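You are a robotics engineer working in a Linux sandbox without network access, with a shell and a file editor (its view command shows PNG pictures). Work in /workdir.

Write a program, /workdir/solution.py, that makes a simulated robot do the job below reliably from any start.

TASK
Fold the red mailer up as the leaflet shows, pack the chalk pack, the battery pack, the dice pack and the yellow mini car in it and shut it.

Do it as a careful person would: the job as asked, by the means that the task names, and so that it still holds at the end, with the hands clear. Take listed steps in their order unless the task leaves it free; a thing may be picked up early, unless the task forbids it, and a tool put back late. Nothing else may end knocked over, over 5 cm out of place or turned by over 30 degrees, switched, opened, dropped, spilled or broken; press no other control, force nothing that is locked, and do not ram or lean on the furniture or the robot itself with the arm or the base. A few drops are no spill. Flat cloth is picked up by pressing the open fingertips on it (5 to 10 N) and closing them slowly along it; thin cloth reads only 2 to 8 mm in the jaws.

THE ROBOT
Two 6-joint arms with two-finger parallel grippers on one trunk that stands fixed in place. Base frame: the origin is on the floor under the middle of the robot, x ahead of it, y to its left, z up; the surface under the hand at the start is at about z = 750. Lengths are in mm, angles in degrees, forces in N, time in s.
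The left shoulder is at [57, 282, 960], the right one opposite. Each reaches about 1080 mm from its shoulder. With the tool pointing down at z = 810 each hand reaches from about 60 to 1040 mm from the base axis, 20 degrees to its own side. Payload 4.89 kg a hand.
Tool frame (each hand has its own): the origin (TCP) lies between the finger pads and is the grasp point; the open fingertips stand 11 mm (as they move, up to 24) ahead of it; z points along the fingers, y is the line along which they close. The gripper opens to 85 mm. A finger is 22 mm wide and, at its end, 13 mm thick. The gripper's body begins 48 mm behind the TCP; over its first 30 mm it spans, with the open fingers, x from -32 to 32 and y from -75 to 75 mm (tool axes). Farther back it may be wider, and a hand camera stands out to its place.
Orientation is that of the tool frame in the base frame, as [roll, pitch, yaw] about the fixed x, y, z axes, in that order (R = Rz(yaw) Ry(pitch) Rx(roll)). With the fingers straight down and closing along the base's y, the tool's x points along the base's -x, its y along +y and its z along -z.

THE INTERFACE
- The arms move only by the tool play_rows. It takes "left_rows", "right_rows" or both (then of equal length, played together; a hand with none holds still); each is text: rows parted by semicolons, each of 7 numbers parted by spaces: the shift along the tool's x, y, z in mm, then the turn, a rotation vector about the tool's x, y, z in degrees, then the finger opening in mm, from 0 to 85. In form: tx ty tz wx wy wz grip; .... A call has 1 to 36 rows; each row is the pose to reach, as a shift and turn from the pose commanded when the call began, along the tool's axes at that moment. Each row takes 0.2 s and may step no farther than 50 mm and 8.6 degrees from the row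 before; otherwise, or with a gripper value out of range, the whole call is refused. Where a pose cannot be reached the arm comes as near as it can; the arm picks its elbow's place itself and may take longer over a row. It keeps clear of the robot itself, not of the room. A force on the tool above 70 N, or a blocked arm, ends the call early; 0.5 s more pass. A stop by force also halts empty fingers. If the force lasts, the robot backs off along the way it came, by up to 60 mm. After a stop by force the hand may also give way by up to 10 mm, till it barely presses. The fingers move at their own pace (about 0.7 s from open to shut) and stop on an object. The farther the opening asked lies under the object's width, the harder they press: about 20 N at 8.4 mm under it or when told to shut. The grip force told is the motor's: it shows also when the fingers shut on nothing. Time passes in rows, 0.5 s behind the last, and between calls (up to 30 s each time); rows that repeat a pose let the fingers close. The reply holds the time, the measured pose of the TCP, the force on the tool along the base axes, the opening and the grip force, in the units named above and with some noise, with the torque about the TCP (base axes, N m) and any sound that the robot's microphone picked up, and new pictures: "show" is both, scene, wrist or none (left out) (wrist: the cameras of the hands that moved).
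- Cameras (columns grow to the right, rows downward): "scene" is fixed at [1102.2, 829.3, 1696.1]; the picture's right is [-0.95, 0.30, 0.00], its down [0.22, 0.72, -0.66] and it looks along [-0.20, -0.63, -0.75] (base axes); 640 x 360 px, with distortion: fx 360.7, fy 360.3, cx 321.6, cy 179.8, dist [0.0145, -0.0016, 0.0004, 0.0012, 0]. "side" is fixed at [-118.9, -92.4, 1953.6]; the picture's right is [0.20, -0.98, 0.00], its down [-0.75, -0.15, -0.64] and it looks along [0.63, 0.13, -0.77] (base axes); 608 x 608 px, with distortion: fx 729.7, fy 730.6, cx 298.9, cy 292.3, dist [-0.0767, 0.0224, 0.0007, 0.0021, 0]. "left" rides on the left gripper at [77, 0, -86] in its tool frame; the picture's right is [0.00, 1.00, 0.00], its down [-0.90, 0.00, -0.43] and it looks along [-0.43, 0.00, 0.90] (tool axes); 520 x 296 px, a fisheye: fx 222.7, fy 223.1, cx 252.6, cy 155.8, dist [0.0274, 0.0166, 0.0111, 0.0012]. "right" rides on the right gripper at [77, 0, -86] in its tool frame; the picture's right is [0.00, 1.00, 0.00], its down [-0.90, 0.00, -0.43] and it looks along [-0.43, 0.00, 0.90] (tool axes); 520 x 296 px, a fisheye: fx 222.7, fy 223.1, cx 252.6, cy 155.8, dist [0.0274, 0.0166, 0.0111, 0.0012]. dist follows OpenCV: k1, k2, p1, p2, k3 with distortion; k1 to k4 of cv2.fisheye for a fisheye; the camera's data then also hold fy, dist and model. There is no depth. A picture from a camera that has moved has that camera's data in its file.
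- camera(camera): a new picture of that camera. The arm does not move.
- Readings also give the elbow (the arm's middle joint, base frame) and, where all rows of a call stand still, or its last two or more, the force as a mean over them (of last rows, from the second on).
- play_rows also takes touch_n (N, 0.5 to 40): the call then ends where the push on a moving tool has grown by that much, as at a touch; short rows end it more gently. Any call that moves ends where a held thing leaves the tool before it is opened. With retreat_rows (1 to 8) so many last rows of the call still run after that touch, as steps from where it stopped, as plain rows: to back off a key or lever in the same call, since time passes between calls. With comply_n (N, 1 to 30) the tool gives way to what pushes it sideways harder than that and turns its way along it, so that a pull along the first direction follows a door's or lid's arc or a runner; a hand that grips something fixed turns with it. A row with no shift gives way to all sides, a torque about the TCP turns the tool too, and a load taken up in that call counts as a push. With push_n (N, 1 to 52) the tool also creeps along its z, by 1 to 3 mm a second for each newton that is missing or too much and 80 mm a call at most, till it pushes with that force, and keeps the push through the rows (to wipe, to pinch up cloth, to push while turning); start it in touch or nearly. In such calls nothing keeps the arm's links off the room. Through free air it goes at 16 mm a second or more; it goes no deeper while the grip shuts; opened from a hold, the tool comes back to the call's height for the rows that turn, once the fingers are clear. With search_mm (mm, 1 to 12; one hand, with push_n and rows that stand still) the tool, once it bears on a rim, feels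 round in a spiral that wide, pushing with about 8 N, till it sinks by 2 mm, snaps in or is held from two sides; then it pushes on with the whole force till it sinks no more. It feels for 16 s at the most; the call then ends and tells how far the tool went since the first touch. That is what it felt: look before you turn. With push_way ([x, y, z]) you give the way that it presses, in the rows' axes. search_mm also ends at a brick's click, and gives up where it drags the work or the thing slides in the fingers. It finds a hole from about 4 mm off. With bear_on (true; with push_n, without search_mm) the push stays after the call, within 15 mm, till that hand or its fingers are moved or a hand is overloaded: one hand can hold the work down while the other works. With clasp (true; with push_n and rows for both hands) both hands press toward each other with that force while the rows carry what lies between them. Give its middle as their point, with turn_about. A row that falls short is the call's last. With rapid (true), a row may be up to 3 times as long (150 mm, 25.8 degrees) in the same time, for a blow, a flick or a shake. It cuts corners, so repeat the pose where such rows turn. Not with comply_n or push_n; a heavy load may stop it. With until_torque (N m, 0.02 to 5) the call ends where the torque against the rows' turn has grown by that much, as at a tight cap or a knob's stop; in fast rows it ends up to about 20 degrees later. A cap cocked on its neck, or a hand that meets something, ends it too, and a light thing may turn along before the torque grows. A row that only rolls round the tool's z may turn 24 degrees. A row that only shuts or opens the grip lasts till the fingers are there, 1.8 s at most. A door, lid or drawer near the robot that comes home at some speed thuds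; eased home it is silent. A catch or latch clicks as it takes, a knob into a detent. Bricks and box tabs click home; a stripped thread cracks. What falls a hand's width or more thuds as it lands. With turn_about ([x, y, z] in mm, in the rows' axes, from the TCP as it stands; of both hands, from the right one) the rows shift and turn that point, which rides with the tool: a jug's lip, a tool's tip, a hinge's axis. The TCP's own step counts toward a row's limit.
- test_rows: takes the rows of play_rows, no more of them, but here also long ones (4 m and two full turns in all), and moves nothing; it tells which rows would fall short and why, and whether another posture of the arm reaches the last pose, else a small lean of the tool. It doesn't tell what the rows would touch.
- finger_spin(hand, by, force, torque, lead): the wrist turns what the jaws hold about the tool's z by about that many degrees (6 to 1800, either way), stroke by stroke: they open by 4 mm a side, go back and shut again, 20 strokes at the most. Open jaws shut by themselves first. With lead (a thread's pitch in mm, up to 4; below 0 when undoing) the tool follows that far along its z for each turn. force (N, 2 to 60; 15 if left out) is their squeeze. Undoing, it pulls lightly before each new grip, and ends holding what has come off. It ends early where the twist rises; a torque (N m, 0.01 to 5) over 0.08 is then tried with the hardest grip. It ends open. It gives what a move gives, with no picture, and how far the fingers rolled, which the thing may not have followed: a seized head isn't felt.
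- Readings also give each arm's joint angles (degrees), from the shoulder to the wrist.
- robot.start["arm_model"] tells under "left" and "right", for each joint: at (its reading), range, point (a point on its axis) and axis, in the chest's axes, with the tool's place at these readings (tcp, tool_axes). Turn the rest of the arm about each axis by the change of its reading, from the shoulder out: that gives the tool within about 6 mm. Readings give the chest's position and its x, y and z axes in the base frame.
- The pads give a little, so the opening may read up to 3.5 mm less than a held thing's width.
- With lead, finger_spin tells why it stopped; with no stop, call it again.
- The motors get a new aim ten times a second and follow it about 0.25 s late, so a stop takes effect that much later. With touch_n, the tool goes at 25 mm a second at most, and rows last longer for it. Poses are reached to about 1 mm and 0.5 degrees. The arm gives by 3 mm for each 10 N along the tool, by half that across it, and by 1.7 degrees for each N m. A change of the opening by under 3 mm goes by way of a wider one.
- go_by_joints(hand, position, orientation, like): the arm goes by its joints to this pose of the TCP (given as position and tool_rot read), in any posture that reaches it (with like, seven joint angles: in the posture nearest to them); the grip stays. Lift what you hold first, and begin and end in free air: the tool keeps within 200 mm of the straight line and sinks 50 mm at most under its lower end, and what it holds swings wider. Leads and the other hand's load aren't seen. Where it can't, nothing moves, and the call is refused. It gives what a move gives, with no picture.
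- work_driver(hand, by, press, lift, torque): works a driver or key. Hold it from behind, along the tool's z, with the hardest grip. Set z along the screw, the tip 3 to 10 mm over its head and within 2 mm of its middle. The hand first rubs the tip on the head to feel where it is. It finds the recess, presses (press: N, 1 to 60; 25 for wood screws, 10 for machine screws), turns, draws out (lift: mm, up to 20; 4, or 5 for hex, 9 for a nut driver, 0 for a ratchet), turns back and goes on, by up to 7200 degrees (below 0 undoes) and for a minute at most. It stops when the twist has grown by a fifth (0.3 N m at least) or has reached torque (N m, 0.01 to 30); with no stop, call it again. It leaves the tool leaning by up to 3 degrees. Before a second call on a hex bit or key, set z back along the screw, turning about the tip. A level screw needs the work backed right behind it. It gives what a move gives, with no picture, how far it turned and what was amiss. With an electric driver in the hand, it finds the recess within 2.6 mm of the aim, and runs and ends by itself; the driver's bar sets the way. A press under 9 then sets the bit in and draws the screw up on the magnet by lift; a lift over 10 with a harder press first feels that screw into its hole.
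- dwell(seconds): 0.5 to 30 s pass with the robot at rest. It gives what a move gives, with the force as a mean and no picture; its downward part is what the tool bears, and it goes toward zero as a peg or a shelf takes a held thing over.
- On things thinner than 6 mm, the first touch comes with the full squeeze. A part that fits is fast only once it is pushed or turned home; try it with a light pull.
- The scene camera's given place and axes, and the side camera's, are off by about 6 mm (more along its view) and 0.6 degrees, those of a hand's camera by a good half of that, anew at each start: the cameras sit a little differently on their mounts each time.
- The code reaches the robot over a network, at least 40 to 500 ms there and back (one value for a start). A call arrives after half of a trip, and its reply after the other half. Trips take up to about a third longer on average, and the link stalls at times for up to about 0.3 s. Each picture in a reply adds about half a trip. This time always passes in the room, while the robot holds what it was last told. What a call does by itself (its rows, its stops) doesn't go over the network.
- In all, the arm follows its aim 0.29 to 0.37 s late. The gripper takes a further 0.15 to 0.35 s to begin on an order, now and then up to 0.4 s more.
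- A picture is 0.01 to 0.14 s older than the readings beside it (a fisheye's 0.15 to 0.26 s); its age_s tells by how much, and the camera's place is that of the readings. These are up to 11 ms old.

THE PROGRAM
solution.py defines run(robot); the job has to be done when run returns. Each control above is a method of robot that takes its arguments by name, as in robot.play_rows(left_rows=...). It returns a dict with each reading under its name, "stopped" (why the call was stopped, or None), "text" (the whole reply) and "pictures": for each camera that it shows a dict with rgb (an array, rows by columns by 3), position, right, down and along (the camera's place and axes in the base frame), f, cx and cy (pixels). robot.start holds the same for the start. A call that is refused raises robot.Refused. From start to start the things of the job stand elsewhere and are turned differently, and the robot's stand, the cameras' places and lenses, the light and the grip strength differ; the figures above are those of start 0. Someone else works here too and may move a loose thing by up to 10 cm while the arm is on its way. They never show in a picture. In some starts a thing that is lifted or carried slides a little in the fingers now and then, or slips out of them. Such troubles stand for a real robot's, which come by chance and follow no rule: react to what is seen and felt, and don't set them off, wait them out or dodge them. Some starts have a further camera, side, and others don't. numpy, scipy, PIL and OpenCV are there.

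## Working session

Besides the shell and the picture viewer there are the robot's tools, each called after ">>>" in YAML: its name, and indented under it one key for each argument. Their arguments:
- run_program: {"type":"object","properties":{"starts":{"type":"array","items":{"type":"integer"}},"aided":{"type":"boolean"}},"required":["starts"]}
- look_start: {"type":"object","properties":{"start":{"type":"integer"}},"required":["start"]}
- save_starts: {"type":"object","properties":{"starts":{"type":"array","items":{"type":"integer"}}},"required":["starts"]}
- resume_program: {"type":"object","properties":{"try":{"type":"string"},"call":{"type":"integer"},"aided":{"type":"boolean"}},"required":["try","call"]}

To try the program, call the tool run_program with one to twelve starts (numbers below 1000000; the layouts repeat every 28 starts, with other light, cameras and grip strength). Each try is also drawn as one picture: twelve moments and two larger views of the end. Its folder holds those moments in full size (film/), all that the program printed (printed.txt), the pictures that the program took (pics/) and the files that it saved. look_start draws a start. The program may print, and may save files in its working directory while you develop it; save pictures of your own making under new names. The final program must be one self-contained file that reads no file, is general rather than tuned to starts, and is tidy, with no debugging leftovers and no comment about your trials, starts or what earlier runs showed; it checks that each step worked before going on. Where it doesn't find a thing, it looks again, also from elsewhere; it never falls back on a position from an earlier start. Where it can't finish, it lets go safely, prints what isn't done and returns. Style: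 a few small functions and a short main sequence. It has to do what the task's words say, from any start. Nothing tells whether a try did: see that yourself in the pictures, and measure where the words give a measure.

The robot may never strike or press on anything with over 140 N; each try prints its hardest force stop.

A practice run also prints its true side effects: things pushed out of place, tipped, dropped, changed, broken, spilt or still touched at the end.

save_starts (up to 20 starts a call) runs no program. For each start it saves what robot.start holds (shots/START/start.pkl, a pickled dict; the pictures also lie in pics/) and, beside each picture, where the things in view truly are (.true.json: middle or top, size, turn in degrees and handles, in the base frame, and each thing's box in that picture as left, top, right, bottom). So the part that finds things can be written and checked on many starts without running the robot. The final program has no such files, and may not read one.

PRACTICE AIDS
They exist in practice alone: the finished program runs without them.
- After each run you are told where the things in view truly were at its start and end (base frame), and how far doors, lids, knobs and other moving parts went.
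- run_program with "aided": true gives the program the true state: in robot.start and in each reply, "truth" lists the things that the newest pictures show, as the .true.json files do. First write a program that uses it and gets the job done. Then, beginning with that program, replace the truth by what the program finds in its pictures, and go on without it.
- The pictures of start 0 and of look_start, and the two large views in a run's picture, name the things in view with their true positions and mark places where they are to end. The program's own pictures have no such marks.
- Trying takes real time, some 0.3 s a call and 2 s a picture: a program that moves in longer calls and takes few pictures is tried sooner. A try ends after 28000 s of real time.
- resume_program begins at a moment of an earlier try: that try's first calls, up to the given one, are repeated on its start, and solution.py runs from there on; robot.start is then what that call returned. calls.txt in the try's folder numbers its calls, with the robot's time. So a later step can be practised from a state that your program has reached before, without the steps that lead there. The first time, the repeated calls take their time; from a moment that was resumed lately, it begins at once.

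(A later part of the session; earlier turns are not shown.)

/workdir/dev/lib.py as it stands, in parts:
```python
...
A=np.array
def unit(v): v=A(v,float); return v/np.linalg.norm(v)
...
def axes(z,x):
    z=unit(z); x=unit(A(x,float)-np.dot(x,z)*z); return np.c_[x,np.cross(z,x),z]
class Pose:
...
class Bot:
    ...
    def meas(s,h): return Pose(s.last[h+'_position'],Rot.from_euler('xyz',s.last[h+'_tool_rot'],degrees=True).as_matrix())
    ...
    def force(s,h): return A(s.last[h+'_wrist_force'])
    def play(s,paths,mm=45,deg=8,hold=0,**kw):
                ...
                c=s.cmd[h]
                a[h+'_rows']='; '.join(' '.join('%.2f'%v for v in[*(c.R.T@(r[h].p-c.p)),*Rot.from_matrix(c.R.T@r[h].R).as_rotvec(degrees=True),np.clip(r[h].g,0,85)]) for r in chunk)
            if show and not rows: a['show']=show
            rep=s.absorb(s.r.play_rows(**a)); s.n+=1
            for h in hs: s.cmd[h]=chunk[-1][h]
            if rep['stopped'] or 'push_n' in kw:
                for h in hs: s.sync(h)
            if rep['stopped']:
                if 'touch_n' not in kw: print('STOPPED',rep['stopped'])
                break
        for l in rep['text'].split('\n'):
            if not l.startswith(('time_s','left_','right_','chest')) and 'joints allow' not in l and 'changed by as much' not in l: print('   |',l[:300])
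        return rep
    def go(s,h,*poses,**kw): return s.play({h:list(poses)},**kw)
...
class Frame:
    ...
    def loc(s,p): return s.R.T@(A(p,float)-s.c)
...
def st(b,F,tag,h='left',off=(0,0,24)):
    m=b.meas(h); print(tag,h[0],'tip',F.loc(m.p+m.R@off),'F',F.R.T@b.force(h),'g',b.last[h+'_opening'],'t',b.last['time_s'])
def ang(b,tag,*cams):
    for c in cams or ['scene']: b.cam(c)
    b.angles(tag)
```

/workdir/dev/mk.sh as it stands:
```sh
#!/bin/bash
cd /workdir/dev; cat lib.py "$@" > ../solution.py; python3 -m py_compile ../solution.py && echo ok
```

View /workdir/pics/a.png

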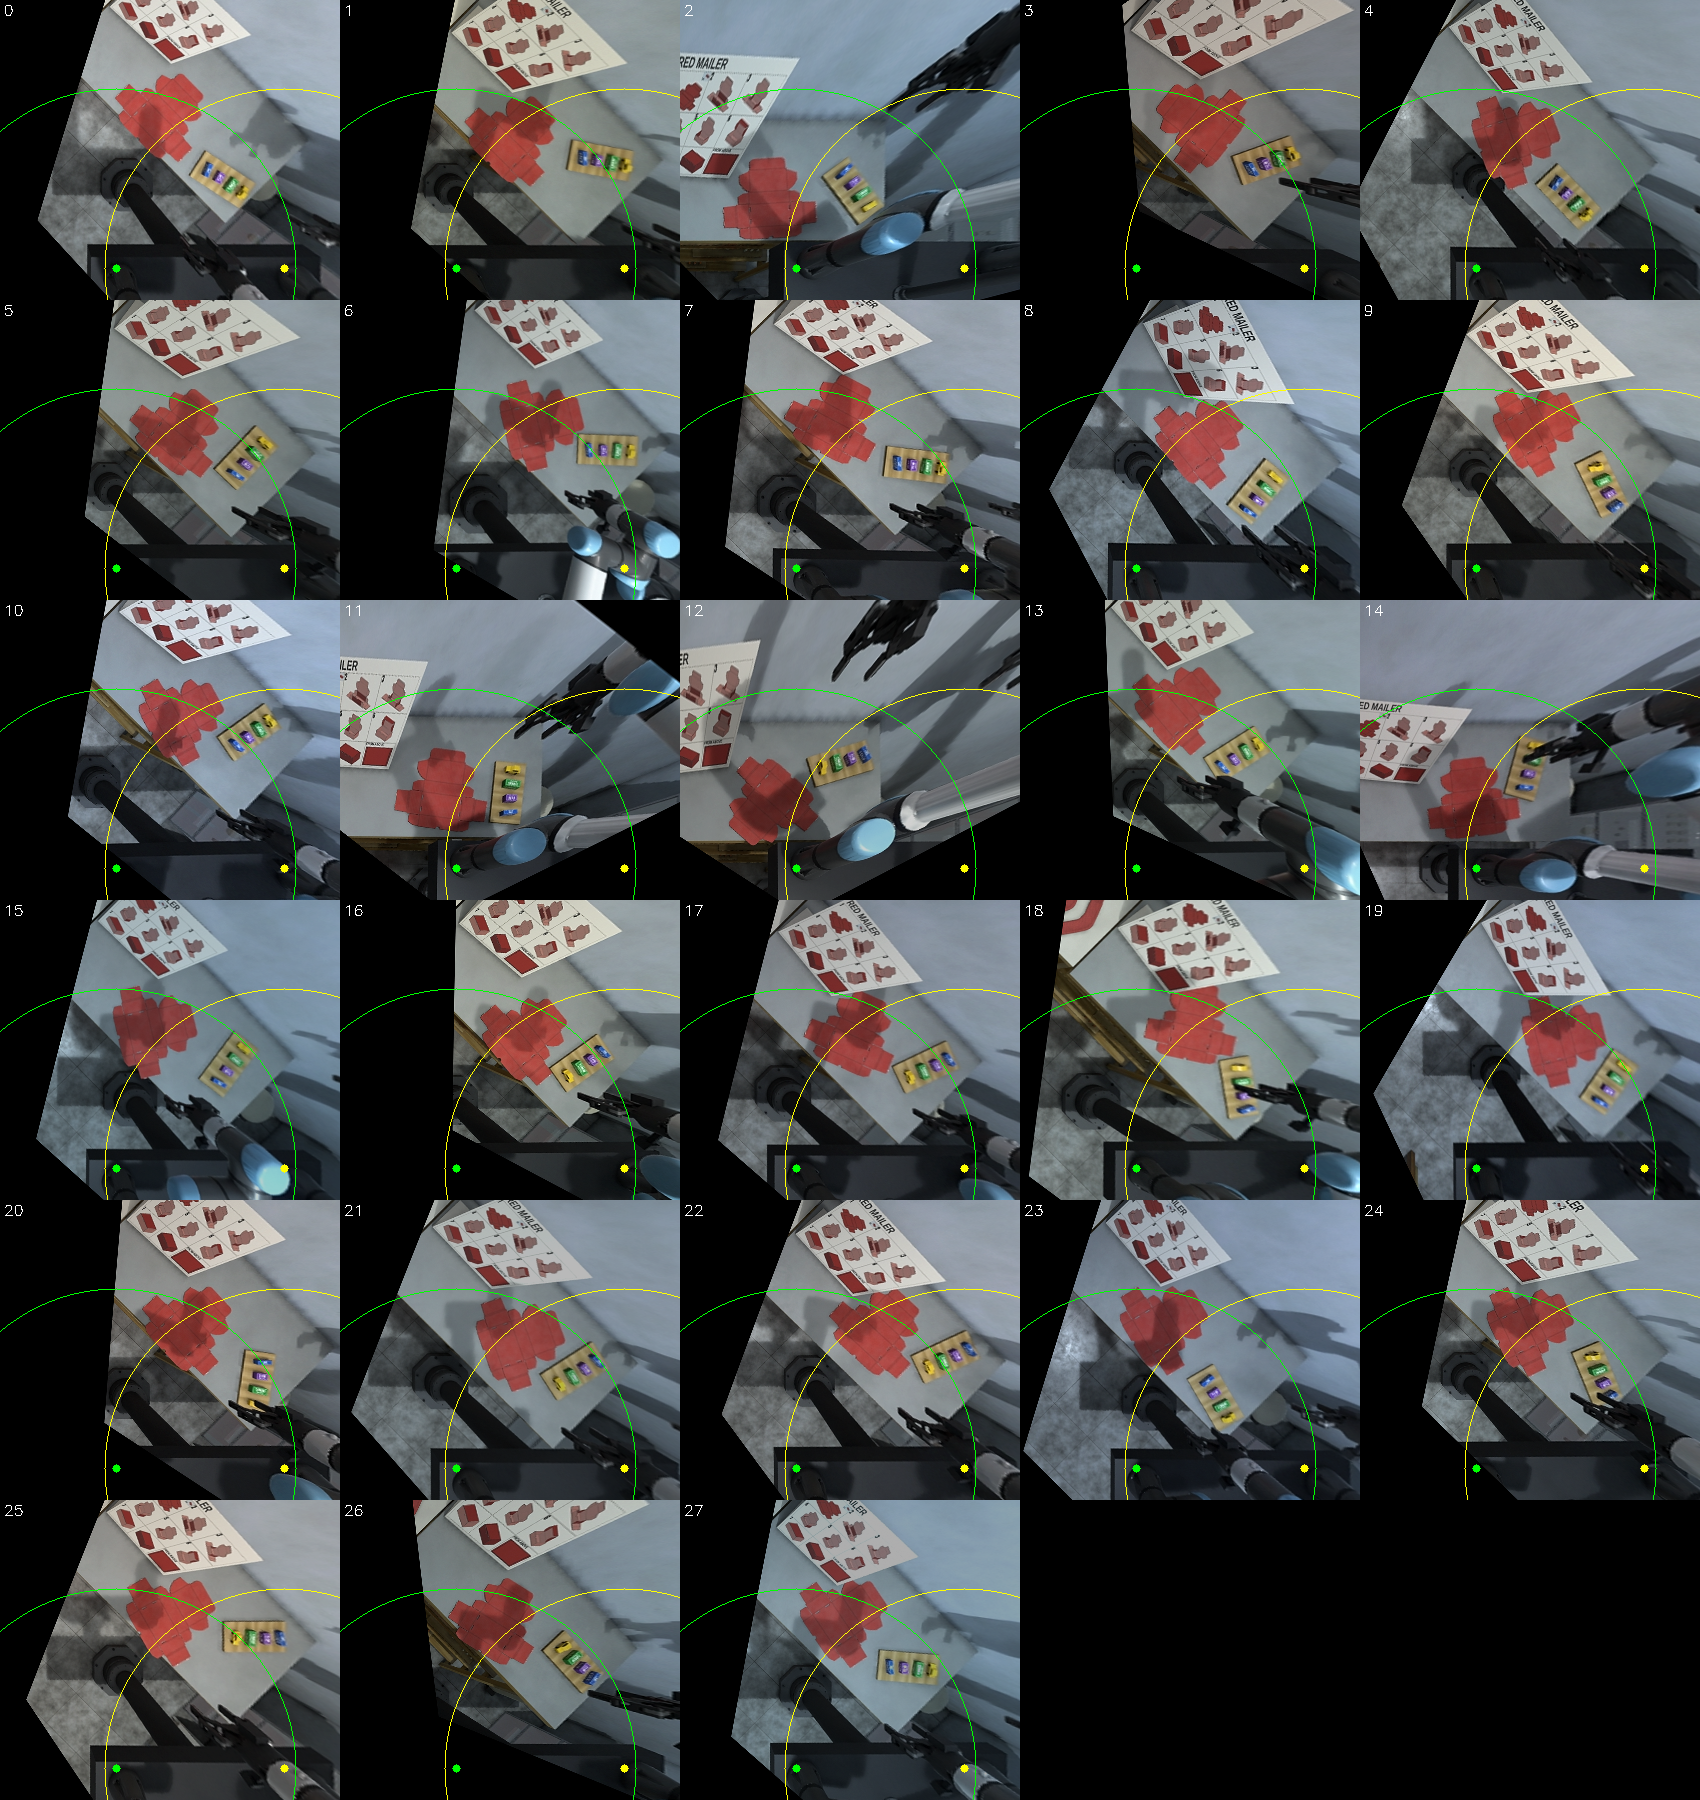

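View /workdir/pics/leaf.png

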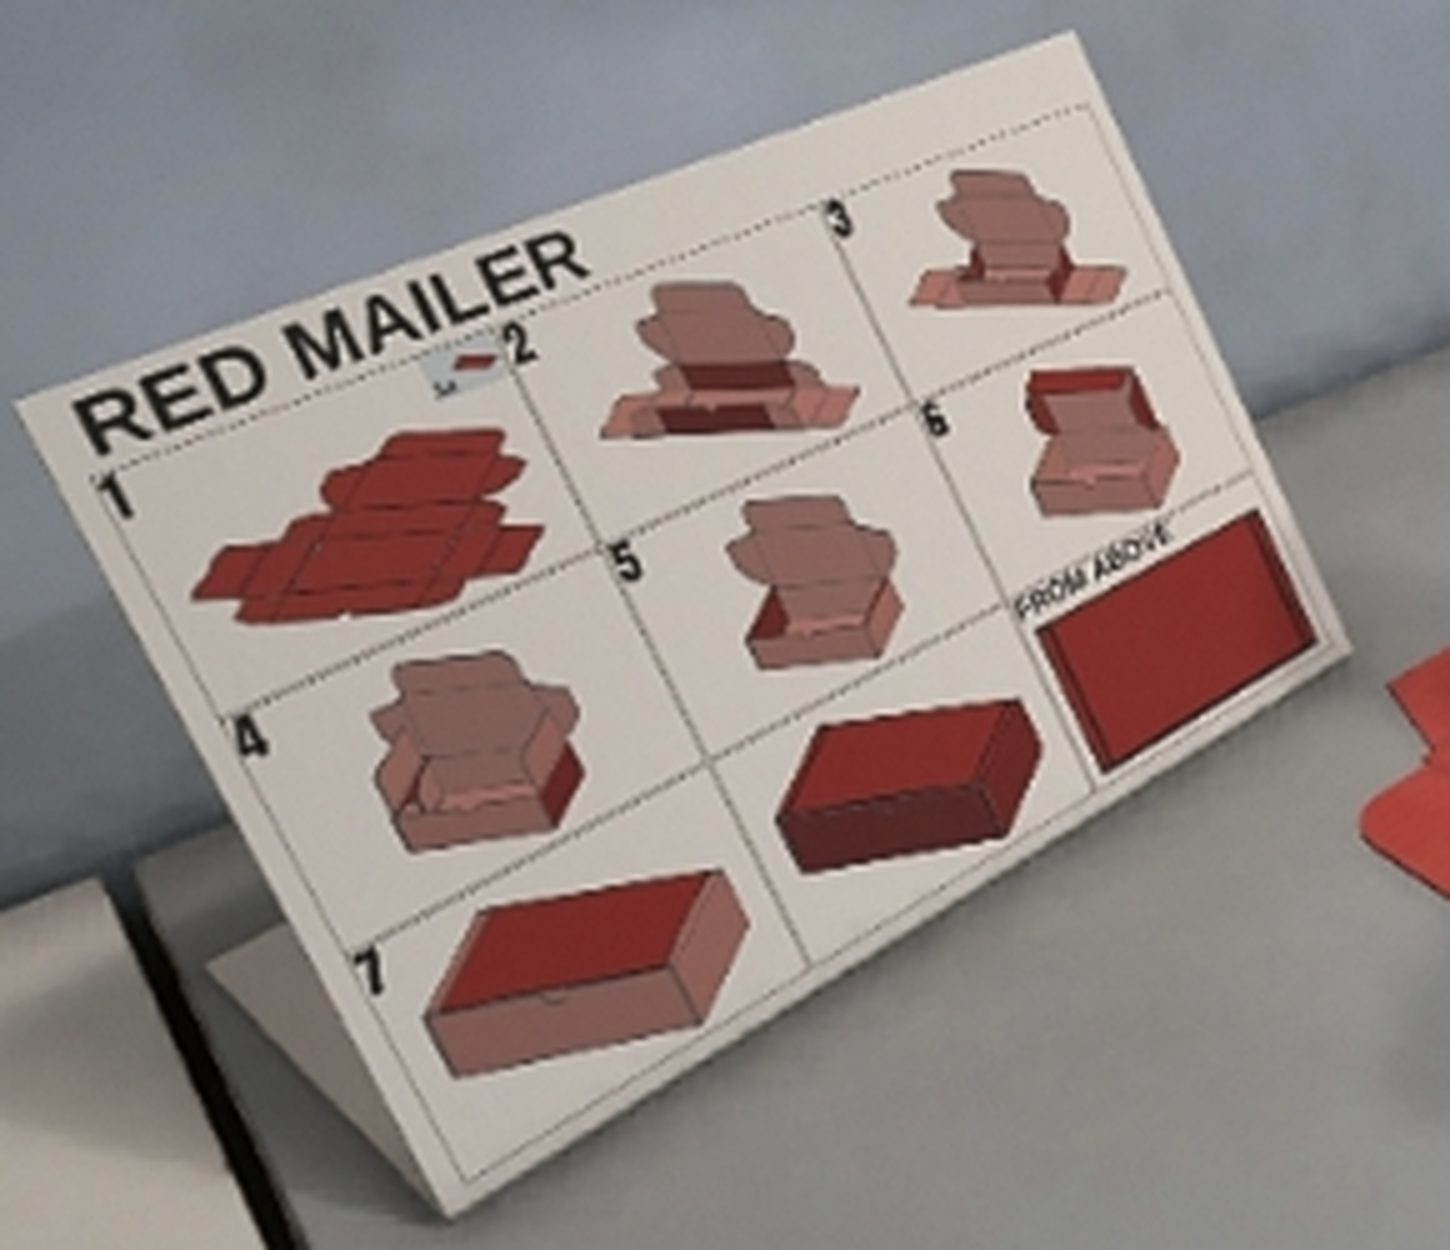

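```bash
cd /workdir/dev
python3 - <<'E'
s=open('lib.py').read()
s=s.replace("""                if 'touch_n' not in kw: print('STOPPED',rep['stopped'])
""","""                if 'touch_n' not in kw: print('STOPPED',rep['stopped'])
""")
s+='''
def ahead(g): return np.sqrt(57**2-(g/2-6)**2)-32.7
def cs(a): return np.cos(np.radians(a))
def sn(a): return np.sin(np.radians(a))
def leaning(o,deg,x): return axes(-Z*cs(deg)-unit(o)*sn(deg),x)
def pad(F,p,o,lean,g,cam,back=0):
    """outer finger: point `back` behind its pad's end at p"""
    R=leaning(o,lean,cam); out=unit(o)*cs(lean)-Z*sn(lean)
    return F.P(A(p,float)-R[:,2]*ahead(g)-out*(g/2+back),R,g)
def padtip(b,F,h,o):
    m=b.meas(h); g=b.last[h+'_opening']; y=m.R[:,1]*np.sign(m.R[:,1]@(F.R@o))
    return F.loc(m.p+m.R[:,2]*ahead(min(g,85))+y*g/2)
def sp(b,F,h,o,tag): print(tag,'pad',padtip(b,F,h,o),'F',F.R.T@b.force(h),'g',b.last[h+'_opening'],'t',b.last['time_s'])
def holder(F,x,y,az,lean,z,g=50,flip=1):
    o=A([cs(az),sn(az),0]); R=leaning(o,lean,o*flip)
    return F.P(A([x,y,z+3+11*sn(lean)])-R[:,2]*ahead(g),R,g)
def hold(b,F,h,x,y,az,lean,g=50,flip=1,N=40):
    b.go(h,holder(F,x,y,az,lean,130,g,flip),holder(F,x,y,az,lean,5,g,flip))
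    b.go(h,b.cmd[h],hold=7,push_n=N,bear_on=True,way=-Z); st(b,F,'hold',h,(0,0,ahead(g)))
def bite1(b,F,h,edge,o,r,cam,top=36,N=7,co=0,step=4):
    edge=A(edge,float); o=unit(o)
    P=lambda p,l=2.5: pad(F,p,o,l,85,cam)
    b.go(h,P(edge+7*o+Z*90),P(edge+7*o+Z*15),P(edge+6*o+Z*4))
    b.go(h,b.cmd[h],hold=5,push_n=4); sp(b,F,h,o,'table')
    m=b.meas(h); b.go(h,Pose(m.p-F.R@o*2,m.R))
    b.go(h,b.cmd[h],hold=6,push_n=N,way=-F.R@o); sp(b,F,h,o,'edge')
    c=b.cmd[h]; p0=F.loc(c.p+c.R[:,2]*ahead(85)+c.R[:,1]*np.sign(c.R[:,1]@(F.R@o))*42.5)
    b.go(h,*[P(p0-o*r*(1-cs(a))+Z*r*sn(a),2.5-co*a) for a in np.arange(step,top+.1,step)],push_n=N,way=-F.R@o); sp(b,F,h,o,'top')
    return padtip(b,F,h,o)
'''
open('lib.py','w').write(s)
E
cat > e6.py <<'E'
def run(robot):
    b=Bot(robot); F=Frame([685,70,750],-166)
    hold(b,F,'right',50,10,50,30)
    h='left'; o=-Y; cam=X; H=A([-45,-56.6,1.5])
    p=bite1(b,F,h,[-45,-115.1,0],o,58.5,cam)
    ang(b,'top')
    b.go(h,pad(F,p+o*30,o,2.5,85,cam)); ang(b,'rest')
    g=30
    b.go(h,pad(F,[-45,-135,25],o,38,g,cam,6.5),pad(F,[-45,-130,9],o,38,g,cam,6.5)); sp(b,F,h,o,'low')
    def arc(a,r=45,l=38):
        e=o*cs(a)+Z*sn(a); n=o*sn(a)-Z*cs(a)
        p=H+e*r+n*8; p[2]=max(p[2],9)
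        return pad(F,p,o,l,g,cam,6.5)
    b.go(h,arc(15,58),arc(25,52),arc(35,48),arc(45),mm=8); sp(b,F,h,o,45); ang(b,45)
    b.go(h,*[arc(a) for a in range(55,116,10)]); sp(b,F,h,o,115); ang(b,115)
    b.go('right',holder(F,60,30,50,30,30),holder(F,100,100,50,30,150)); ang(b,'free')
    b.go(h,*[arc(a,45,38-(a-115)*.5) for a in range(125,156,10)],arc(162,45,15)); sp(b,F,h,o,162); ang(b,162)
    b.go(h,*[arc(a,45,38-(a-115)*.5) for a in range(155,114,-10)],*[arc(a) for a in range(105,64,-10)]); 
    b.go(h,pad(F,[-45,-110,90],o,20,g,cam)); ang(b,'rest')
E
./mk.sh e6.py
```

```text
ok
```

>>> run_program:
  starts: [19]
  aided: true

```text
start 19: the program ran to its end; ended at 34 s after 22 calls; force stops 0; side effects: none; picture: runs/014_start19/film.png
truly, at the start (base frame, mm): red mailer middle [685.0, 70.0, 751.0], turned -166.0 degrees; chalk pack middle [514.0, -242.0, 767.0], turned 52.0 degrees; red mailer inside top [686.0, 66.0, 753.0], turned -166.0 degrees; battery pack middle [456.0, -202.0, 767.0], turned 58.0 degrees; dice pack middle [399.0, -161.0, 768.0], turned 64.0 degrees; yellow mini car middle [571.0, -282.0, 769.0], turned 49.0 degrees; goods board middle [485.0, -222.0, 754.0], turned 55.0 degrees; red mailer right front ear middle [544.0, 123.0, 751.0], turned to -0.0 degrees (shut 90.0, open 0.0); red mailer right outer wall middle [556.0, 39.0, 751.0], turned to -0.0 degrees (shut 90.0, open 0.0); red mailer right wall top middle [524.0, 31.0, 751.0], turned to 0.0 degrees (shut 90.0, open 0.0); red mailer right inner wall middle [493.0, 24.0, 751.0], turned to 0.0 degrees (shut 90.0, open 0.0); red mailer right lid wing middle [615.0, -123.0, 751.0], turned to 0.0 degrees (shut 90.0, open 0.0); red mailer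 front wall middle [665.0, 154.0, 751.0], turned to 0.0 degrees (shut 90.0, open 0.0); red mailer right back ear middle [584.0, -41.0, 751.0], turned to 0.0 degrees (shut 90.0, open 0.0); red mailer back wall middle [706.0, -13.0, 751.0], turned to -0.0 degrees (shut 90.0, open 0.0); red mailer tuck flap middle [745.0, -174.0, 751.0], turned to -0.0 degrees (shut 90.0, open 0.0)
truly, at the end (base frame, mm): red mailer middle [683.0, 63.0, 752.0], turned -166.0 degrees; chalk pack middle [514.0, -242.0, 767.0], turned 52.0 degrees; red mailer inside top [684.0, 60.0, 753.0], turned -166.0 degrees; battery pack middle [456.0, -202.0, 767.0], turned 58.0 degrees; dice pack middle [399.0, -161.0, 768.0], turned 64.0 degrees; yellow mini car middle [571.0, -282.0, 769.0], turned 49.0 degrees; red mailer right outer wall middle [554.0, 31.0, 752.0], turned to 0.0 degrees (shut 90.0, open 0.0); red mailer right back ear middle [583.0, -49.0, 752.0], turned to 0.0 degrees (shut 90.0, open 0.0); red mailer back wall middle [704.0, -20.0, 752.0], turned to 0.0 degrees (shut 90.0, open 0.0); red mailer right wall top middle [523.0, 23.0, 752.0], turned to -0.0 degrees (shut 90.0, open 0.0); red mailer front wall middle [662.0, 147.0, 752.0], turned to 0.1 degrees (shut 90.0, open 0.0); red mailer right front ear middle [542.0, 115.0, 752.0], turned to 0.0 degrees (shut 90.0, open 0.0); red mailer right inner wall middle [491.0, 15.0, 752.0], turned to -0.0 degrees (shut 90.0, open 0.0); red mailer left front ear middle [784.0, 176.0, 752.0], turned to -0.0 degrees (shut 90.0, open 0.0); red mailer right lid wing middle [615.0, -130.0, 752.0], turned to 0.0 degrees (shut 90.0, open 0.0); red mailer lid middle [725.0, -102.0, 752.0], turned to -0.0 degrees (shut 90.0, open 0.0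)
truly, parts that move: red mailer right front ear turns from 90 (shut) to 0 (open) degrees: -0 at the start, -0 to -0 on the way, 0 at the end; red mailer right outer wall turns from 90 (shut) to 0 (open) degrees: -0 at the start, -0 to 0.1 on the way, 0 at the end; red mailer right wall top turns from 90 (shut) to 0 (open) degrees: 0 at the start, 0 to 0 on the way, -0 at the end; red mailer right inner wall turns from 90 (shut) to 0 (open) degrees: 0 at the start, 0 to 0 on the way, -0 at the end; red mailer right lid wing turns from 90 (shut) to 0 (open) degrees: 0 at the start, 0 to 0 on the way, 0 at the end; red mailer front wall turns from 90 (shut) to 0 (open) degrees: 0 at the start, 0 to 0.1 on the way, 0.1 at the end; red mailer right back ear turns from 90 (shut) to 0 (open) degrees: 0 at the start, 0 to 0 on the way, 0 at the end; red mailer back wall turns from 90 (shut) to 0 (open) degrees: -0 at the start, -0 to -0 on the way, 0 at the end
hold r tip [51.4  9.7  6.2] F [ 5.6 -1.4 40.8] g 55.7 t 5.5
table pad [ -43.8 -120.7   -0.1] F [ 1.2 -3.1  4.4] g 85.0 t 11.0
edge pad [ -44.2 -114.6   -0. ] F [-0.3 -5.7  1.4] g 85.0 t 14.0
top pad [-44.  -97.7  34. ] F [-0.4 -0.1  0.3] g 85.0 t 17.2
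top {} [[686.0, 70.0, 751.0], -166.0, 0]
rest {} [[686.0, 70.0, 751.0], -166.0, 0]
low pad [ -46.8 -126.9   13.2] F [ 1.7 -0.1 -0.5] g 30.5 t 20.4
45 pad [-44.9 -89.2  30.8] F [0.1 0.3 0.2] g 30.5 t 22.7
45 {} [[686.0, 70.0, 751.0], -166.0, 0]
115 pad [-45.7 -39.5  50.6] F [ 0.2 -0.5 -0.6] g 30.5 t 25.6
115 {} [[686.0, 70.0, 751.0], -166.0, 0]
STOPPED stopped in row 4 (right hand): the held thing left the tool; the commanded pose is now the measured one
   | stopped in row 4 (right hand): the held thing left the tool; the commanded pose is now the measured one
free {} [[683.0, 63.0, 752.0], -166.0, 0]
162 pad [-46.4  -9.3  27.4] F [ 0.1  0.1 -0.1] g 30.5 t 28.9
162 {} [[683.0, 63.0, 752.0], -166.0, 0]
rest {} [[683.0, 63.0, 752.0], -166.0, 0]
```

```bash
cd /workdir/dev; head -12 ../runs/014_start19/calls.txt | cut -c1-200; cat > e7.py <<'E'
def run(robot):
    b=Bot(robot); F=Frame([685,70,750],-166)
    h='left'; o=-Y; cam=X; b.cmd[h].g=85; b.cmd['right'].g=50
    P=lambda p,l=2.5: pad(F,p,o,l,85,cam)
    sp(b,F,h,o,'start')
    c=b.cmd[h]
    for k in range(1,9):
        b.go(h,Pose(c.p+Z*.5*k,c.R),hold=1); sp(b,F,h,o,'up%.1f'%(k*.5))
    ang(b,'4mm')
    for name,comp,top in(('a',2,12),('b',4,12)):
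        edge=A([-45,-115.1,0])
        b.go(h,P(edge+7*o+Z*5),P(edge+6*o+Z*3))
        b.go(h,b.cmd[h],hold=5,push_n=4); sp(b,F,h,o,'table')
        m=b.meas(h); b.go(h,Pose(m.p-F.R@o*2,m.R))
        b.go(h,b.cmd[h],hold=6,push_n=8,way=-F.R@o); sp(b,F,h,o,'edge')
        c=b.cmd[h]
        b.go(h,Pose(c.p+Z*1-F.R@o*comp/2,c.R),Pose(c.p+Z*4-F.R@o*comp,c.R),Pose(c.p+Z*top-F.R@o*(comp+1.2),c.R)); sp(b,F,h,o,name)
        ang(b,name)
        b.go(h,P(edge+7*o+Z*12)); ang(b,'rest')
E
./mk.sh e7.py
```

```text
1 3.1 s play_rows
2 5.5 s play_rows
3 9.1 s play_rows
4 11.0 s play_rows
5 11.9 s play_rows
6 14.0 s play_rows
7 17.2 s play_rows
8 17.2 s camera
9 18.2 s play_rows
10 18.3 s camera
11 20.4 s play_rows
12 22.7 s play_rows
ok
```

>>> resume_program:
  try: "014_start19"
  call: 6
  aided: true

```text
start 19: the program ran to its end; ended at 43 s after 25 calls; force stops 0; side effects: mailer is still touched; picture: runs/015_start19/film.png
truly, at the start (base frame, mm): red mailer middle [685.0, 70.0, 751.0], turned -166.0 degrees; chalk pack middle [514.0, -242.0, 767.0], turned 52.0 degrees; red mailer inside top [686.0, 66.0, 753.0], turned -166.0 degrees; battery pack middle [456.0, -202.0, 767.0], turned 58.0 degrees; dice pack middle [399.0, -161.0, 768.0], turned 64.0 degrees; yellow mini car middle [571.0, -282.0, 769.0], turned 49.0 degrees; goods board middle [485.0, -222.0, 754.0], turned 55.0 degrees; red mailer right front ear middle [544.0, 123.0, 751.0], turned to -0.0 degrees (shut 90.0, open 0.0); red mailer right outer wall middle [556.0, 39.0, 751.0], turned to -0.0 degrees (shut 90.0, open 0.0); red mailer right wall top middle [524.0, 31.0, 751.0], turned to 0.0 degrees (shut 90.0, open 0.0); red mailer right inner wall middle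 [493.0, 24.0, 751.0], turned to 0.0 degrees (shut 90.0, open 0.0); red mailer right lid wing middle [615.0, -123.0, 751.0], turned to 0.0 degrees (shut 90.0, open 0.0); red mailer front wall middle [665.0, 154.0, 751.0], turned to 0.0 degrees (shut 90.0, open 0.0); red mailer right back ear middle [584.0, -41.0, 751.0], turned to 0.0 degrees (shut 90.0, open 0.0); red mailer back wall middle [706.0, -13.0, 751.0], turned to -0.0 degrees (shut 90.0, open 0.0); red mailer tuck flap middle [745.0, -174.0, 751.0], turned to -0.0 degrees (shut 90.0, open 0.0)
truly, at the end (base frame, mm): red mailer middle [687.0, 68.0, 751.0], turned -167.0 degrees; chalk pack middle [514.0, -242.0, 767.0], turned 52.0 degrees; red mailer inside top [688.0, 64.0, 753.0], turned -167.0 degrees; battery pack middle [456.0, -202.0, 767.0], turned 58.0 degrees; dice pack middle [399.0, -161.0, 768.0], turned 64.0 degrees; yellow mini car middle [571.0, -282.0, 769.0], turned 49.0 degrees; red mailer front wall middle [669.0, 152.0, 752.0], turned to 0.0 degrees (shut 90.0, open 0.0); red mailer right outer wall middle [557.0, 39.0, 751.0], turned to 0.0 degrees (shut 90.0, open 0.0); red mailer left front ear middle [791.0, 178.0, 752.0], turned to -0.0 degrees (shut 90.0, open 0.0); red mailer back wall middle [706.0, -16.0, 751.0], turned to 0.0 degrees (shut 90.0, open 0.0); red mailer right back ear middle [584.0, -42.0, 752.0], turned to 0.0 degrees (shut 90.0, open 0.0); red mailer right wall top middle [525.0, 32.0, 752.0], turned to -0.0 degrees (shut 90.0, open 0.0); red mailer right front ear middle [547.0, 124.0, 752.0], turned to 0.0 degrees (shut 90.0, open 0.0); red mailer left outer wall middle [817.0, 97.0, 752.0], turned to 0.5 degrees (shut 90.0, open 0.0); red mailer right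 inner wall middle [494.0, 25.0, 752.0], turned to -0.0 degrees (shut 90.0, open 0.0); red mailer left wall top middle [849.0, 104.0, 752.0], turned to -0.0 degrees (shut 90.0, open 0.0)
truly, parts that move: red mailer right front ear turns from 90 (shut) to 0 (open) degrees: -0 at the start, -0 to -0 on the way, 0 at the end; red mailer right outer wall turns from 90 (shut) to 0 (open) degrees: -0 at the start, -0 to 0.1 on the way, 0 at the end; red mailer right wall top turns from 90 (shut) to 0 (open) degrees: 0 at the start, 0 to 0 on the way, -0 at the end; red mailer right inner wall turns from 90 (shut) to 0 (open) degrees: 0 at the start, 0 to 0 on the way, -0 at the end; red mailer right lid wing turns from 90 (shut) to 0 (open) degrees: 0 at the start, 0 to 0 on the way, 0 at the end; red mailer front wall turns from 90 (shut) to 0 (open) degrees: 0 at the start, 0 to 10.4 on the way, 0 at the end; red mailer right back ear turns from 90 (shut) to 0 (open) degrees: 0 at the start, 0 to 0 on the way, 0 at the end; red mailer back wall turns from 90 (shut) to 0 (open) degrees: -0 at the start, -0 to -0 on the way, 0 at the end
start pad [ -43.9 -114.7   -0. ] F [-0.3 -6.2  1.4] g 85.0 t 16.1
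up0.5 pad [ -43.9 -114.7   -0. ] F [-0.3 -6.6  2.1] g 85.0 t 17.2
up1.0 pad [ -44.  -114.6    0. ] F [-0.4 -6.  -0.1] g 85.0 t 18.3
up1.5 pad [ -44.  -114.5    0. ] F [-0.1 -5.8  0.3] g 85.0 t 19.4
up2.0 pad [ -44.  -114.5    0. ] F [ 1.2 -4.7 -0.8] g 85.0 t 20.5
up2.5 pad [ -44.1 -114.4    0. ] F [ 1.5 -3.2  0.1] g 85.0 t 21.6
up3.0 pad [ -44.1 -114.2    0.9] F [ 0.2 -5.1 -0.3] g 85.0 t 22.7
up3.5 pad [ -44.2 -114.2    1. ] F [ 0.5 -5.4 -0.7] g 85.0 t 23.8
up4.0 pad [ -44.5 -114.1    1.7] F [-0.4 -6.4 -1.2] g 85.0 t 24.9
4mm {'front wall': 1.7} [[686.0, 70.0, 751.0], -167.0, 0]
table pad [ -45.6 -120.    -0.2] F [-1.5 -0.3  3.9] g 85.0 t 28.1
edge pad [ -45.4 -114.5   -0.1] F [ 0.2 -5.4  3.4] g 85.6 t 31.1
a pad [ -46.4 -112.3    9.1] F [ -3.9 -10.4  -1.5] g 85.6 t 33.1
a {'front wall': 10.2} [[686.0, 69.0, 751.0], -167.0, 0]
rest {} [[686.0, 69.0, 751.0], -167.0, 0]
table pad [ -44.5 -119.2   -0.1] F [2.4 0.  4.7] g 85.2 t 37.2
edge pad [ -44.4 -113.1    0.1] F [-1.  -8.8  2. ] g 85.6 t 40.3
b pad [ -45.7 -110.3   10.8] F [ -5.8 -13.   -0.9] g 85.6 t 41.6
b {'front wall': 10.4} [[687.0, 68.0, 751.0], -167.0, 0]
rest {} [[687.0, 68.0, 751.0], -167.0, 0]
```

```bash
cd /workdir/dev; python3 - <<'E'
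s=open('lib.py').read()
i=s.index('def bite1')
s=s[:i]+'''def bite1(b,F,h,edge,o,r,cam,top=36,N=7,comp=2.5):
    edge=A(edge,float); o=unit(o)
    P=lambda p,l=2.5: pad(F,p,o,l,85,cam)
    b.go(h,P(edge+7*o+Z*90),P(edge+7*o+Z*15),P(edge+6*o+Z*4))
    b.go(h,b.cmd[h],hold=5,push_n=4); sp(b,F,h,o,'table')
    m=b.meas(h); b.go(h,Pose(m.p-F.R@o*2,m.R))
    b.go(h,b.cmd[h],hold=6,push_n=N,way=-F.R@o); sp(b,F,h,o,'edge')
    c=b.cmd[h]; up=lambda z,d: Pose(c.p+Z*z-F.R@o*d,c.R)
    b.go(h,up(1,comp/2),up(4,comp),*[up(r*sn(a)+2,comp+r*(1-cs(a))) for a in np.linspace(0,top,7)[1:]]); sp(b,F,h,o,'top')
    return padtip(b,F,h,o)
def lift(b,h,z):
    c=b.cmd[h]
    if b.go(h,Pose(c.p+Z*z,c.R))['stopped']: b.go(h,Pose(c.p+Z*z,c.R))
'''
open('lib.py','w').write(s)
s=open('e6.py').read()
s=s.replace("b.go('right',holder(F,60,30,50,30,30),holder(F,100,100,50,30,150))","lift(b,'right',25); b.go('right',holder(F,100,100,50,30,150))")
open('e6.py','w').write(s)
E
./mk.sh e6.py
```

```text
ok
```

>>> run_program:
  starts: [19]
  aided: true

```text
start 19: the program ran to its end; ended at 38 s after 24 calls; force stops 0; side effects: none; picture: runs/016_start19/film.png
truly, at the start (base frame, mm): red mailer middle [685.0, 70.0, 751.0], turned -166.0 degrees; chalk pack middle [514.0, -242.0, 767.0], turned 52.0 degrees; red mailer inside top [686.0, 66.0, 753.0], turned -166.0 degrees; battery pack middle [456.0, -202.0, 767.0], turned 58.0 degrees; dice pack middle [399.0, -161.0, 768.0], turned 64.0 degrees; yellow mini car middle [571.0, -282.0, 769.0], turned 49.0 degrees; goods board middle [485.0, -222.0, 754.0], turned 55.0 degrees; red mailer right front ear middle [544.0, 123.0, 751.0], turned to -0.0 degrees (shut 90.0, open 0.0); red mailer right outer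 wall middle [556.0, 39.0, 751.0], turned to -0.0 degrees (shut 90.0, open 0.0); red mailer right wall top middle [524.0, 31.0, 751.0], turned to 0.0 degrees (shut 90.0, open 0.0); red mailer right inner wall middle [493.0, 24.0, 751.0], turned to 0.0 degrees (shut 90.0, open 0.0); red mailer right lid wing middle [615.0, -123.0, 751.0], turned to 0.0 degrees (shut 90.0, open 0.0); red mailer front wall middle [665.0, 154.0, 751.0], turned to 0.0 degrees (shut 90.0, open 0.0); red mailer right back ear middle [584.0, -41.0, 751.0], turned to 0.0 degrees (shut 90.0, open 0.0); red mailer back wall middle [706.0, -13.0, 751.0], turned to -0.0 degrees (shut 90.0, open 0.0); red mailer tuck flap middle [745.0, -174.0, 751.0], turned to -0.0 degrees (shut 90.0, open 0.0)
truly, at the end (base frame, mm): red mailer middle [689.0, 63.0, 751.0], turned -170.0 degrees; chalk pack middle [514.0, -242.0, 767.0], turned 52.0 degrees; red mailer inside top [689.0, 59.0, 753.0], turned -170.0 degrees; battery pack middle [456.0, -202.0, 767.0], turned 58.0 degrees; dice pack middle [399.0, -161.0, 768.0], turned 64.0 degrees; yellow mini car middle [571.0, -282.0, 769.0], turned 49.0 degrees; red mailer front wall middle [673.0, 147.0, 758.0], turned to 13.3 degrees (shut 90.0, open 0.0); red mailer left front ear middle [796.0, 169.0, 758.0], turned to -0.0 degrees (shut 90.0, open 0.0); red mailer right back ear middle [581.0, -42.0, 752.0], turned to 0.0 degrees (shut 90.0, open 0.0); red mailer right lid wing middle [608.0, -126.0, 752.0], turned to 0.0 degrees (shut 90.0, open 0.0); red mailer left outer wall middle [820.0, 87.0, 752.0], turned to 0.8 degrees (shut 90.0, open 0.0); red mailer right front ear middle [551.0, 123.0, 758.0], turned to 0.0 degrees (shut 90.0, open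 0.0); red mailer back wall middle [704.0, -21.0, 752.0], turned to 0.2 degrees (shut 90.0, open 0.0); red mailer left wall top middle [852.0, 93.0, 752.0], turned to -0.2 degrees (shut 90.0, open 0.0); red mailer right outer wall middle [558.0, 39.0, 752.0], turned to 0.0 degrees (shut 90.0, open 0.0); red mailer lid middle [720.0, -104.0, 752.0], turned to -0.3 degrees (shut 90.0, open 0.0)
truly, parts that move: red mailer right front ear turns from 90 (shut) to 0 (open) degrees: -0 at the start, -0 to -0 on the way, 0 at the end; red mailer right outer wall turns from 90 (shut) to 0 (open) degrees: -0 at the start, -0 to 0.1 on the way, 0 at the end; red mailer right wall top turns from 90 (shut) to 0 (open) degrees: 0 at the start, 0 to 0 on the way, -0 at the end; red mailer right inner wall turns from 90 (shut) to 0 (open) degrees: 0 at the start, 0 to 0 on the way, -0 at the end; red mailer right lid wing turns from 90 (shut) to 0 (open) degrees: 0 at the start, 0 to 0 on the way, 0 at the end; red mailer front wall turns from 90 (shut) to 0 (open) degrees: 0 at the start, 0 to 35.9 on the way, 13.3 at the end; red mailer right back ear turns from 90 (shut) to 0 (open) degrees: 0 at the start, 0 to 0 on the way, 0 at the end; red mailer back wall turns from 90 (shut) to 0 (open) degrees: -0 at the start, -0 to 0.2 on the way, 0.2 at the end
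hold r tip [50.4  9.6  6.1] F [ 1.3 -2.3 39.8] g 56.5 t 6.1
table pad [ -43.4 -121.2   -0.2] F [-1.   0.   4.7] g 85.0 t 10.7
edge pad [ -43.7 -115.1   -0.3] F [-0.1 -5.7  1.4] g 85.5 t 13.8
top pad [ -45.2 -100.8   34.6] F [-0.6 -8.7  0.9] g 85.5 t 16.1
top {'front wall': 35.9} [[686.0, 69.0, 751.0], -167.0, 0]
rest {'front wall': 12.4} [[686.0, 69.0, 751.0], -167.0, 0]
low pad [ -46.5 -122.9   11.5] F [ 1.   0.3 -0.4] g 30.3 t 22.3
45 pad [-46.2 -87.5  31.5] F [ 0.4 -0.2  0.1] g 30.3 t 24.6
45 {'front wall': 13.3, 'left outer wall': 0.9} [[689.0, 63.0, 751.0], -170.0, 0]
115 pad [-46.4 -36.9  50.5] F [-0.4  1.3 -0.1] g 30.3 t 26.8
115 {'front wall': 13.3, 'left outer wall': 0.9} [[689.0, 63.0, 751.0], -170.0, 0]
STOPPED stopped in row 1 (right hand): the held thing left the tool; the commanded pose is now the measured one
   | stopped in row 1 (right hand): the held thing left the tool; the commanded pose is now the measured one
free {'front wall': 13.3, 'left outer wall': 0.8} [[689.0, 63.0, 751.0], -170.0, 0]
162 pad [-48.   -6.9  25.7] F [0.2 0.3 0.1] g 30.3 t 33.1
162 {'front wall': 13.3, 'left outer wall': 0.8} [[689.0, 63.0, 751.0], -170.0, 0]
rest {'front wall': 13.3, 'left outer wall': 0.8} [[689.0, 63.0, 751.0], -170.0, 0]
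```

```bash
cd /workdir/dev
cat >> lib.py <<'E'
def polar(F,H,o,cam,g,back=0):
    def f(a,r,l,side=0):
        p=A(H,float)+(unit(o)*cs(a)+Z*sn(a))*r+side*np.cross(Z,o)
        return pad(F,p,o,l,g,cam,back)
    return f
def tframe(b):
    t=b.truth['red mailer']; return Frame([*t['centre'][:2],750],t['yaw'])
E
cat > e8.py <<'E'
def run(robot):
    b=Bot(robot); F=Frame([685,70,750],-166)
    hold(b,F,'left',30,-10,-90,35)
    h='right'; o=Y; cam=X
    p=bite1(b,F,h,[117,211,0],o,154.5,cam,top=32,N=5)
    ang(b,'top')
    b.go(h,pad(F,p+o*10,o,2.5,85,cam),pad(F,p+o*45,o,2.5,85,cam),pad(F,p+o*45+Z*20,o,2.5,85,cam)); ang(b,'rest')
    F=tframe(b)
    P=polar(F,[117,56.6,0],o,cam,0,-11)
    b.go(h,P(25,200,15),P(4,175,15)); sp(b,F,h,o,'low')
    b.go(h,P(4.5,150,15),P(10,143,20),P(20,140,25),P(35,138,30),P(50,138,35),P(65,138,40),P(80,138,40),mm=20); sp(b,F,h,o,80); ang(b,80)
    b.go(h,P(82,125,40,50),P(86,80,38,50),P(90,48,35,50),mm=20); sp(b,F,h,o,90); ang(b,90)
    b.go(h,*[P(a,46,35-(a-90)*.6,50) for a in (100,110,118)]); sp(b,F,h,o,118); ang(b,118)
    lift(b,'left',6); b.go('left',holder(F,30,-60,-90,35,40),holder(F,30,-180,-90,35,100)); ang(b,'free')
    b.go(h,*[P(a,46,max(0,35-(a-90)*.6),50) for a in (125,135,145,155)]); sp(b,F,h,o,155); ang(b,155)
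    b.go(h,*[P(a,46,min(40,max(0,35-(a-90)*.6)),50) for a in (145,135,120,105,90,75)],P(70,100,45,50),P(60,170,30,50)); ang(b,'rest')
E
./mk.sh e8.py
```

```text
ok
```

>>> run_program:
  starts: [19]
  aided: true

```text
start 19: the program ran to its end; ended at 36 s after 24 calls; force stops 0; side effects: none; picture: runs/017_start19/film.png
truly, at the start (base frame, mm): red mailer middle [685.0, 70.0, 751.0], turned -166.0 degrees; chalk pack middle [514.0, -242.0, 767.0], turned 52.0 degrees; red mailer inside top [686.0, 66.0, 753.0], turned -166.0 degrees; battery pack middle [456.0, -202.0, 767.0], turned 58.0 degrees; dice pack middle [399.0, -161.0, 768.0], turned 64.0 degrees; yellow mini car middle [571.0, -282.0, 769.0], turned 49.0 degrees; goods board middle [485.0, -222.0, 754.0], turned 55.0 degrees; red mailer right front ear middle [544.0, 123.0, 751.0], turned to -0.0 degrees (shut 90.0, open 0.0); red mailer right outer wall middle [556.0, 39.0, 751.0], turned to -0.0 degrees (shut 90.0, open 0.0); red mailer right wall top middle [524.0, 31.0, 751.0], turned to 0.0 degrees (shut 90.0, open 0.0); red mailer right inner wall middle [493.0, 24.0, 751.0], turned to 0.0 degrees (shut 90.0, open 0.0); red mailer right lid wing middle [615.0, -123.0, 751.0], turned to 0.0 degrees (shut 90.0, open 0.0); red mailer front wall middle [665.0, 154.0, 751.0], turned to 0.0 degrees (shut 90.0, open 0.0); red mailer right back ear middle [584.0, -41.0, 751.0], turned to 0.0 degrees (shut 90.0, open 0.0); red mailer back wall middle [706.0, -13.0, 751.0], turned to -0.0 degrees (shut 90.0, open 0.0); red mailer tuck flap middle [745.0, -174.0, 751.0], turned to -0.0 degrees (shut 90.0, open 0.0)
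truly, at the end (base frame, mm): red mailer middle [684.0, 76.0, 754.0], turned -167.0 degrees; chalk pack middle [514.0, -242.0, 767.0], turned 52.0 degrees; red mailer inside top [685.0, 72.0, 755.0], turned -167.0 degrees; battery pack middle [456.0, -202.0, 767.0], turned 58.0 degrees; dice pack middle [399.0, -161.0, 768.0], turned 64.0 degrees; yellow mini car middle [571.0, -282.0, 769.0], turned 49.0 degrees; red mailer front wall middle [665.0, 160.0, 758.0], turned to 0.1 degrees (shut 90.0, open 0.0); red mailer right front ear middle [544.0, 130.0, 758.0], turned to 0.0 degrees (shut 90.0, open 0.0); red mailer right outer wall middle [555.0, 46.0, 754.0], turned to 0.0 degrees (shut 90.0, open 0.0); red mailer back wall middle [704.0, -8.0, 752.0], turned to 3.1 degrees (shut 90.0, open 0.0); red mailer right wall top middle [523.0, 39.0, 754.0], turned to -0.0 degrees (shut 90.0, open 0.0); red mailer right back ear middle [582.0, -35.0, 752.0], turned to 0.0 degrees (shut 90.0, open 0.0); red mailer left front ear middle [787.0, 187.0, 758.0], turned to 0.0 degrees (shut 90.0, open 0.0); red mailer right lid wing middle [612.0, -116.0, 752.0], turned to 0.9 degrees (shut 90.0, open 0.0); red mailer left outer wall middle [814.0, 106.0, 754.0], turned to 0.1 degrees (shut 90.0, open 0.0); red mailer right inner wall middle [491.0, 31.0, 754.0], turned to -0.0 degrees (shut 90.0, open 0.0)
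truly, parts that move: red mailer right front ear turns from 90 (shut) to 0 (open) degrees: -0 at the start, -0 to -0 on the way, 0 at the end; red mailer right outer wall turns from 90 (shut) to 0 (open) degrees: -0 at the start, -0 to -0 on the way, 0 at the end; red mailer right wall top turns from 90 (shut) to 0 (open) degrees: 0 at the start, 0 to 0 on the way, -0 at the end; red mailer right inner wall turns from 90 (shut) to 0 (open) degrees: 0 at the start, 0 to 0 on the way, -0 at the end; red mailer right lid wing turns from 90 (shut) to 0 (open) degrees: 0 at the start, 0 to 0.9 on the way, 0.9 at the end; red mailer front wall turns from 90 (shut) to 0 (open) degrees: 0 at the start, 0 to 0.1 on the way, 0.1 at the end; red mailer right back ear turns from 90 (shut) to 0 (open) degrees: 0 at the start, 0 to 0 on the way, 0 at the end; red mailer back wall turns from 90 (shut) to 0 (open) degrees: -0 at the start, -0 to 3.1 on the way, 3.1 at the end
hold l tip [28.8 -6.5  7.6] F [ 4.1  0.9 38.1] g 55.1 t 6.5
table pad [114.5 217.9  -0.1] F [ 0.3 -0.2  3.8] g 85.3 t 12.1
edge pad [115.1 213.6  -0.1] F [0.6 7.  1.1] g 85.3 t 15.2
top pad [116.4 186.4  83.2] F [-0.  -0.6  0.1] g 85.3 t 17.5
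top {'right lid wing': 0.9, 'back wall': 2.0, 'lid': -1.1} [[686.0, 70.0, 751.0], -166.0, 0]
rest {'right lid wing': 0.9, 'back wall': 2.0, 'lid': -1.0} [[686.0, 70.0, 751.0], -166.0, 0]
low pad [118.3 238.7  10.7] F [0.6 0.3 0.2] g 0.0 t 20.5
80 pad [115.5  88.4 130.3] F [-0.1 -0.3  1.7] g 0.0 t 23.9
80 {'right lid wing': 0.9, 'back wall': 2.0, 'lid': -1.0} [[686.0, 70.0, 751.0], -166.0, 0]
90 pad [66.9 64.2 44.2] F [0.6 1.  0.3] g 0.0 t 26.3
90 {'right lid wing': 0.9, 'back wall': 2.0, 'lid': -1.0} [[686.0, 70.0, 751.0], -166.0, 0]
118 pad [67.  45.1 39.2] F [0.9 0.5 0.3] g 0.0 t 27.7
118 {'right lid wing': 0.9, 'back wall': 2.0, 'lid': -1.0} [[686.0, 70.0, 751.0], -166.0, 0]
STOPPED stopped in row 3 (left hand): the held thing left the tool; the commanded pose is now the measured one
   | stopped in row 3 (left hand): the held thing left the tool; the commanded pose is now the measured one
free {'right lid wing': 0.9, 'back wall': 3.1, 'lid': -0.9} [[684.0, 76.0, 753.0], -167.0, 1]
155 pad [68.  26.  21.7] F [-0.3 -0.2  0.1] g 0.0 t 32.6
155 {'right lid wing': 0.9, 'back wall': 3.1, 'lid': -0.9} [[684.0, 76.0, 754.0], -167.0, 3]
rest {'right lid wing': 0.9, 'back wall': 3.1, 'lid': -0.9} [[684.0, 76.0, 754.0], -167.0, 3]
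```

```bash
cd /workdir/dev; python3 - <<'E'
s=open('lib.py').read()
s=s.replace('''    c=b.cmd[h]
    if b.go(h,Pose(c.p+Z*z,c.R))['stopped']: b.go(h,Pose(c.p+Z*z,c.R))''','''    c=b.meas(h)
    if b.go(h,Pose(c.p+Z*z,c.R))['stopped']: b.go(h,Pose(c.p+Z*z,c.R))''')
open('lib.py','w').write(s)
E
head -8 ../runs/017_start19/calls.txt; cat > e9.py <<'E'
def run(robot):
    b=Bot(robot); F=Frame([685,70,750],-166)
    h='right'; o=Y; b.cmd[h].g=85; b.cmd['left'].g=50; r=157; comp=2.5
    sp(b,F,h,o,'start')
    c=b.cmd[h]; up=lambda z,d: Pose(c.p+Z*z-F.R@o*d,c.R)
    b.go(h,up(1,comp/2),up(4,comp)); sp(b,F,h,o,'4')
    for a in (4,8,12,16,20,24,28,32):
        b.go(h,up(r*sn(a)+2,comp+r*(1-cs(a)))); sp(b,F,h,o,a); ang(b,a)
E
./mk.sh e9.py
```

```text
1 3.6 s play_rows
2 6.5 s play_rows
3 10.1 s play_rows
4 12.1 s play_rows
5 13.0 s play_rows
6 15.2 s play_rows
7 17.5 s play_rows
8 17.6 s camera
ok
```

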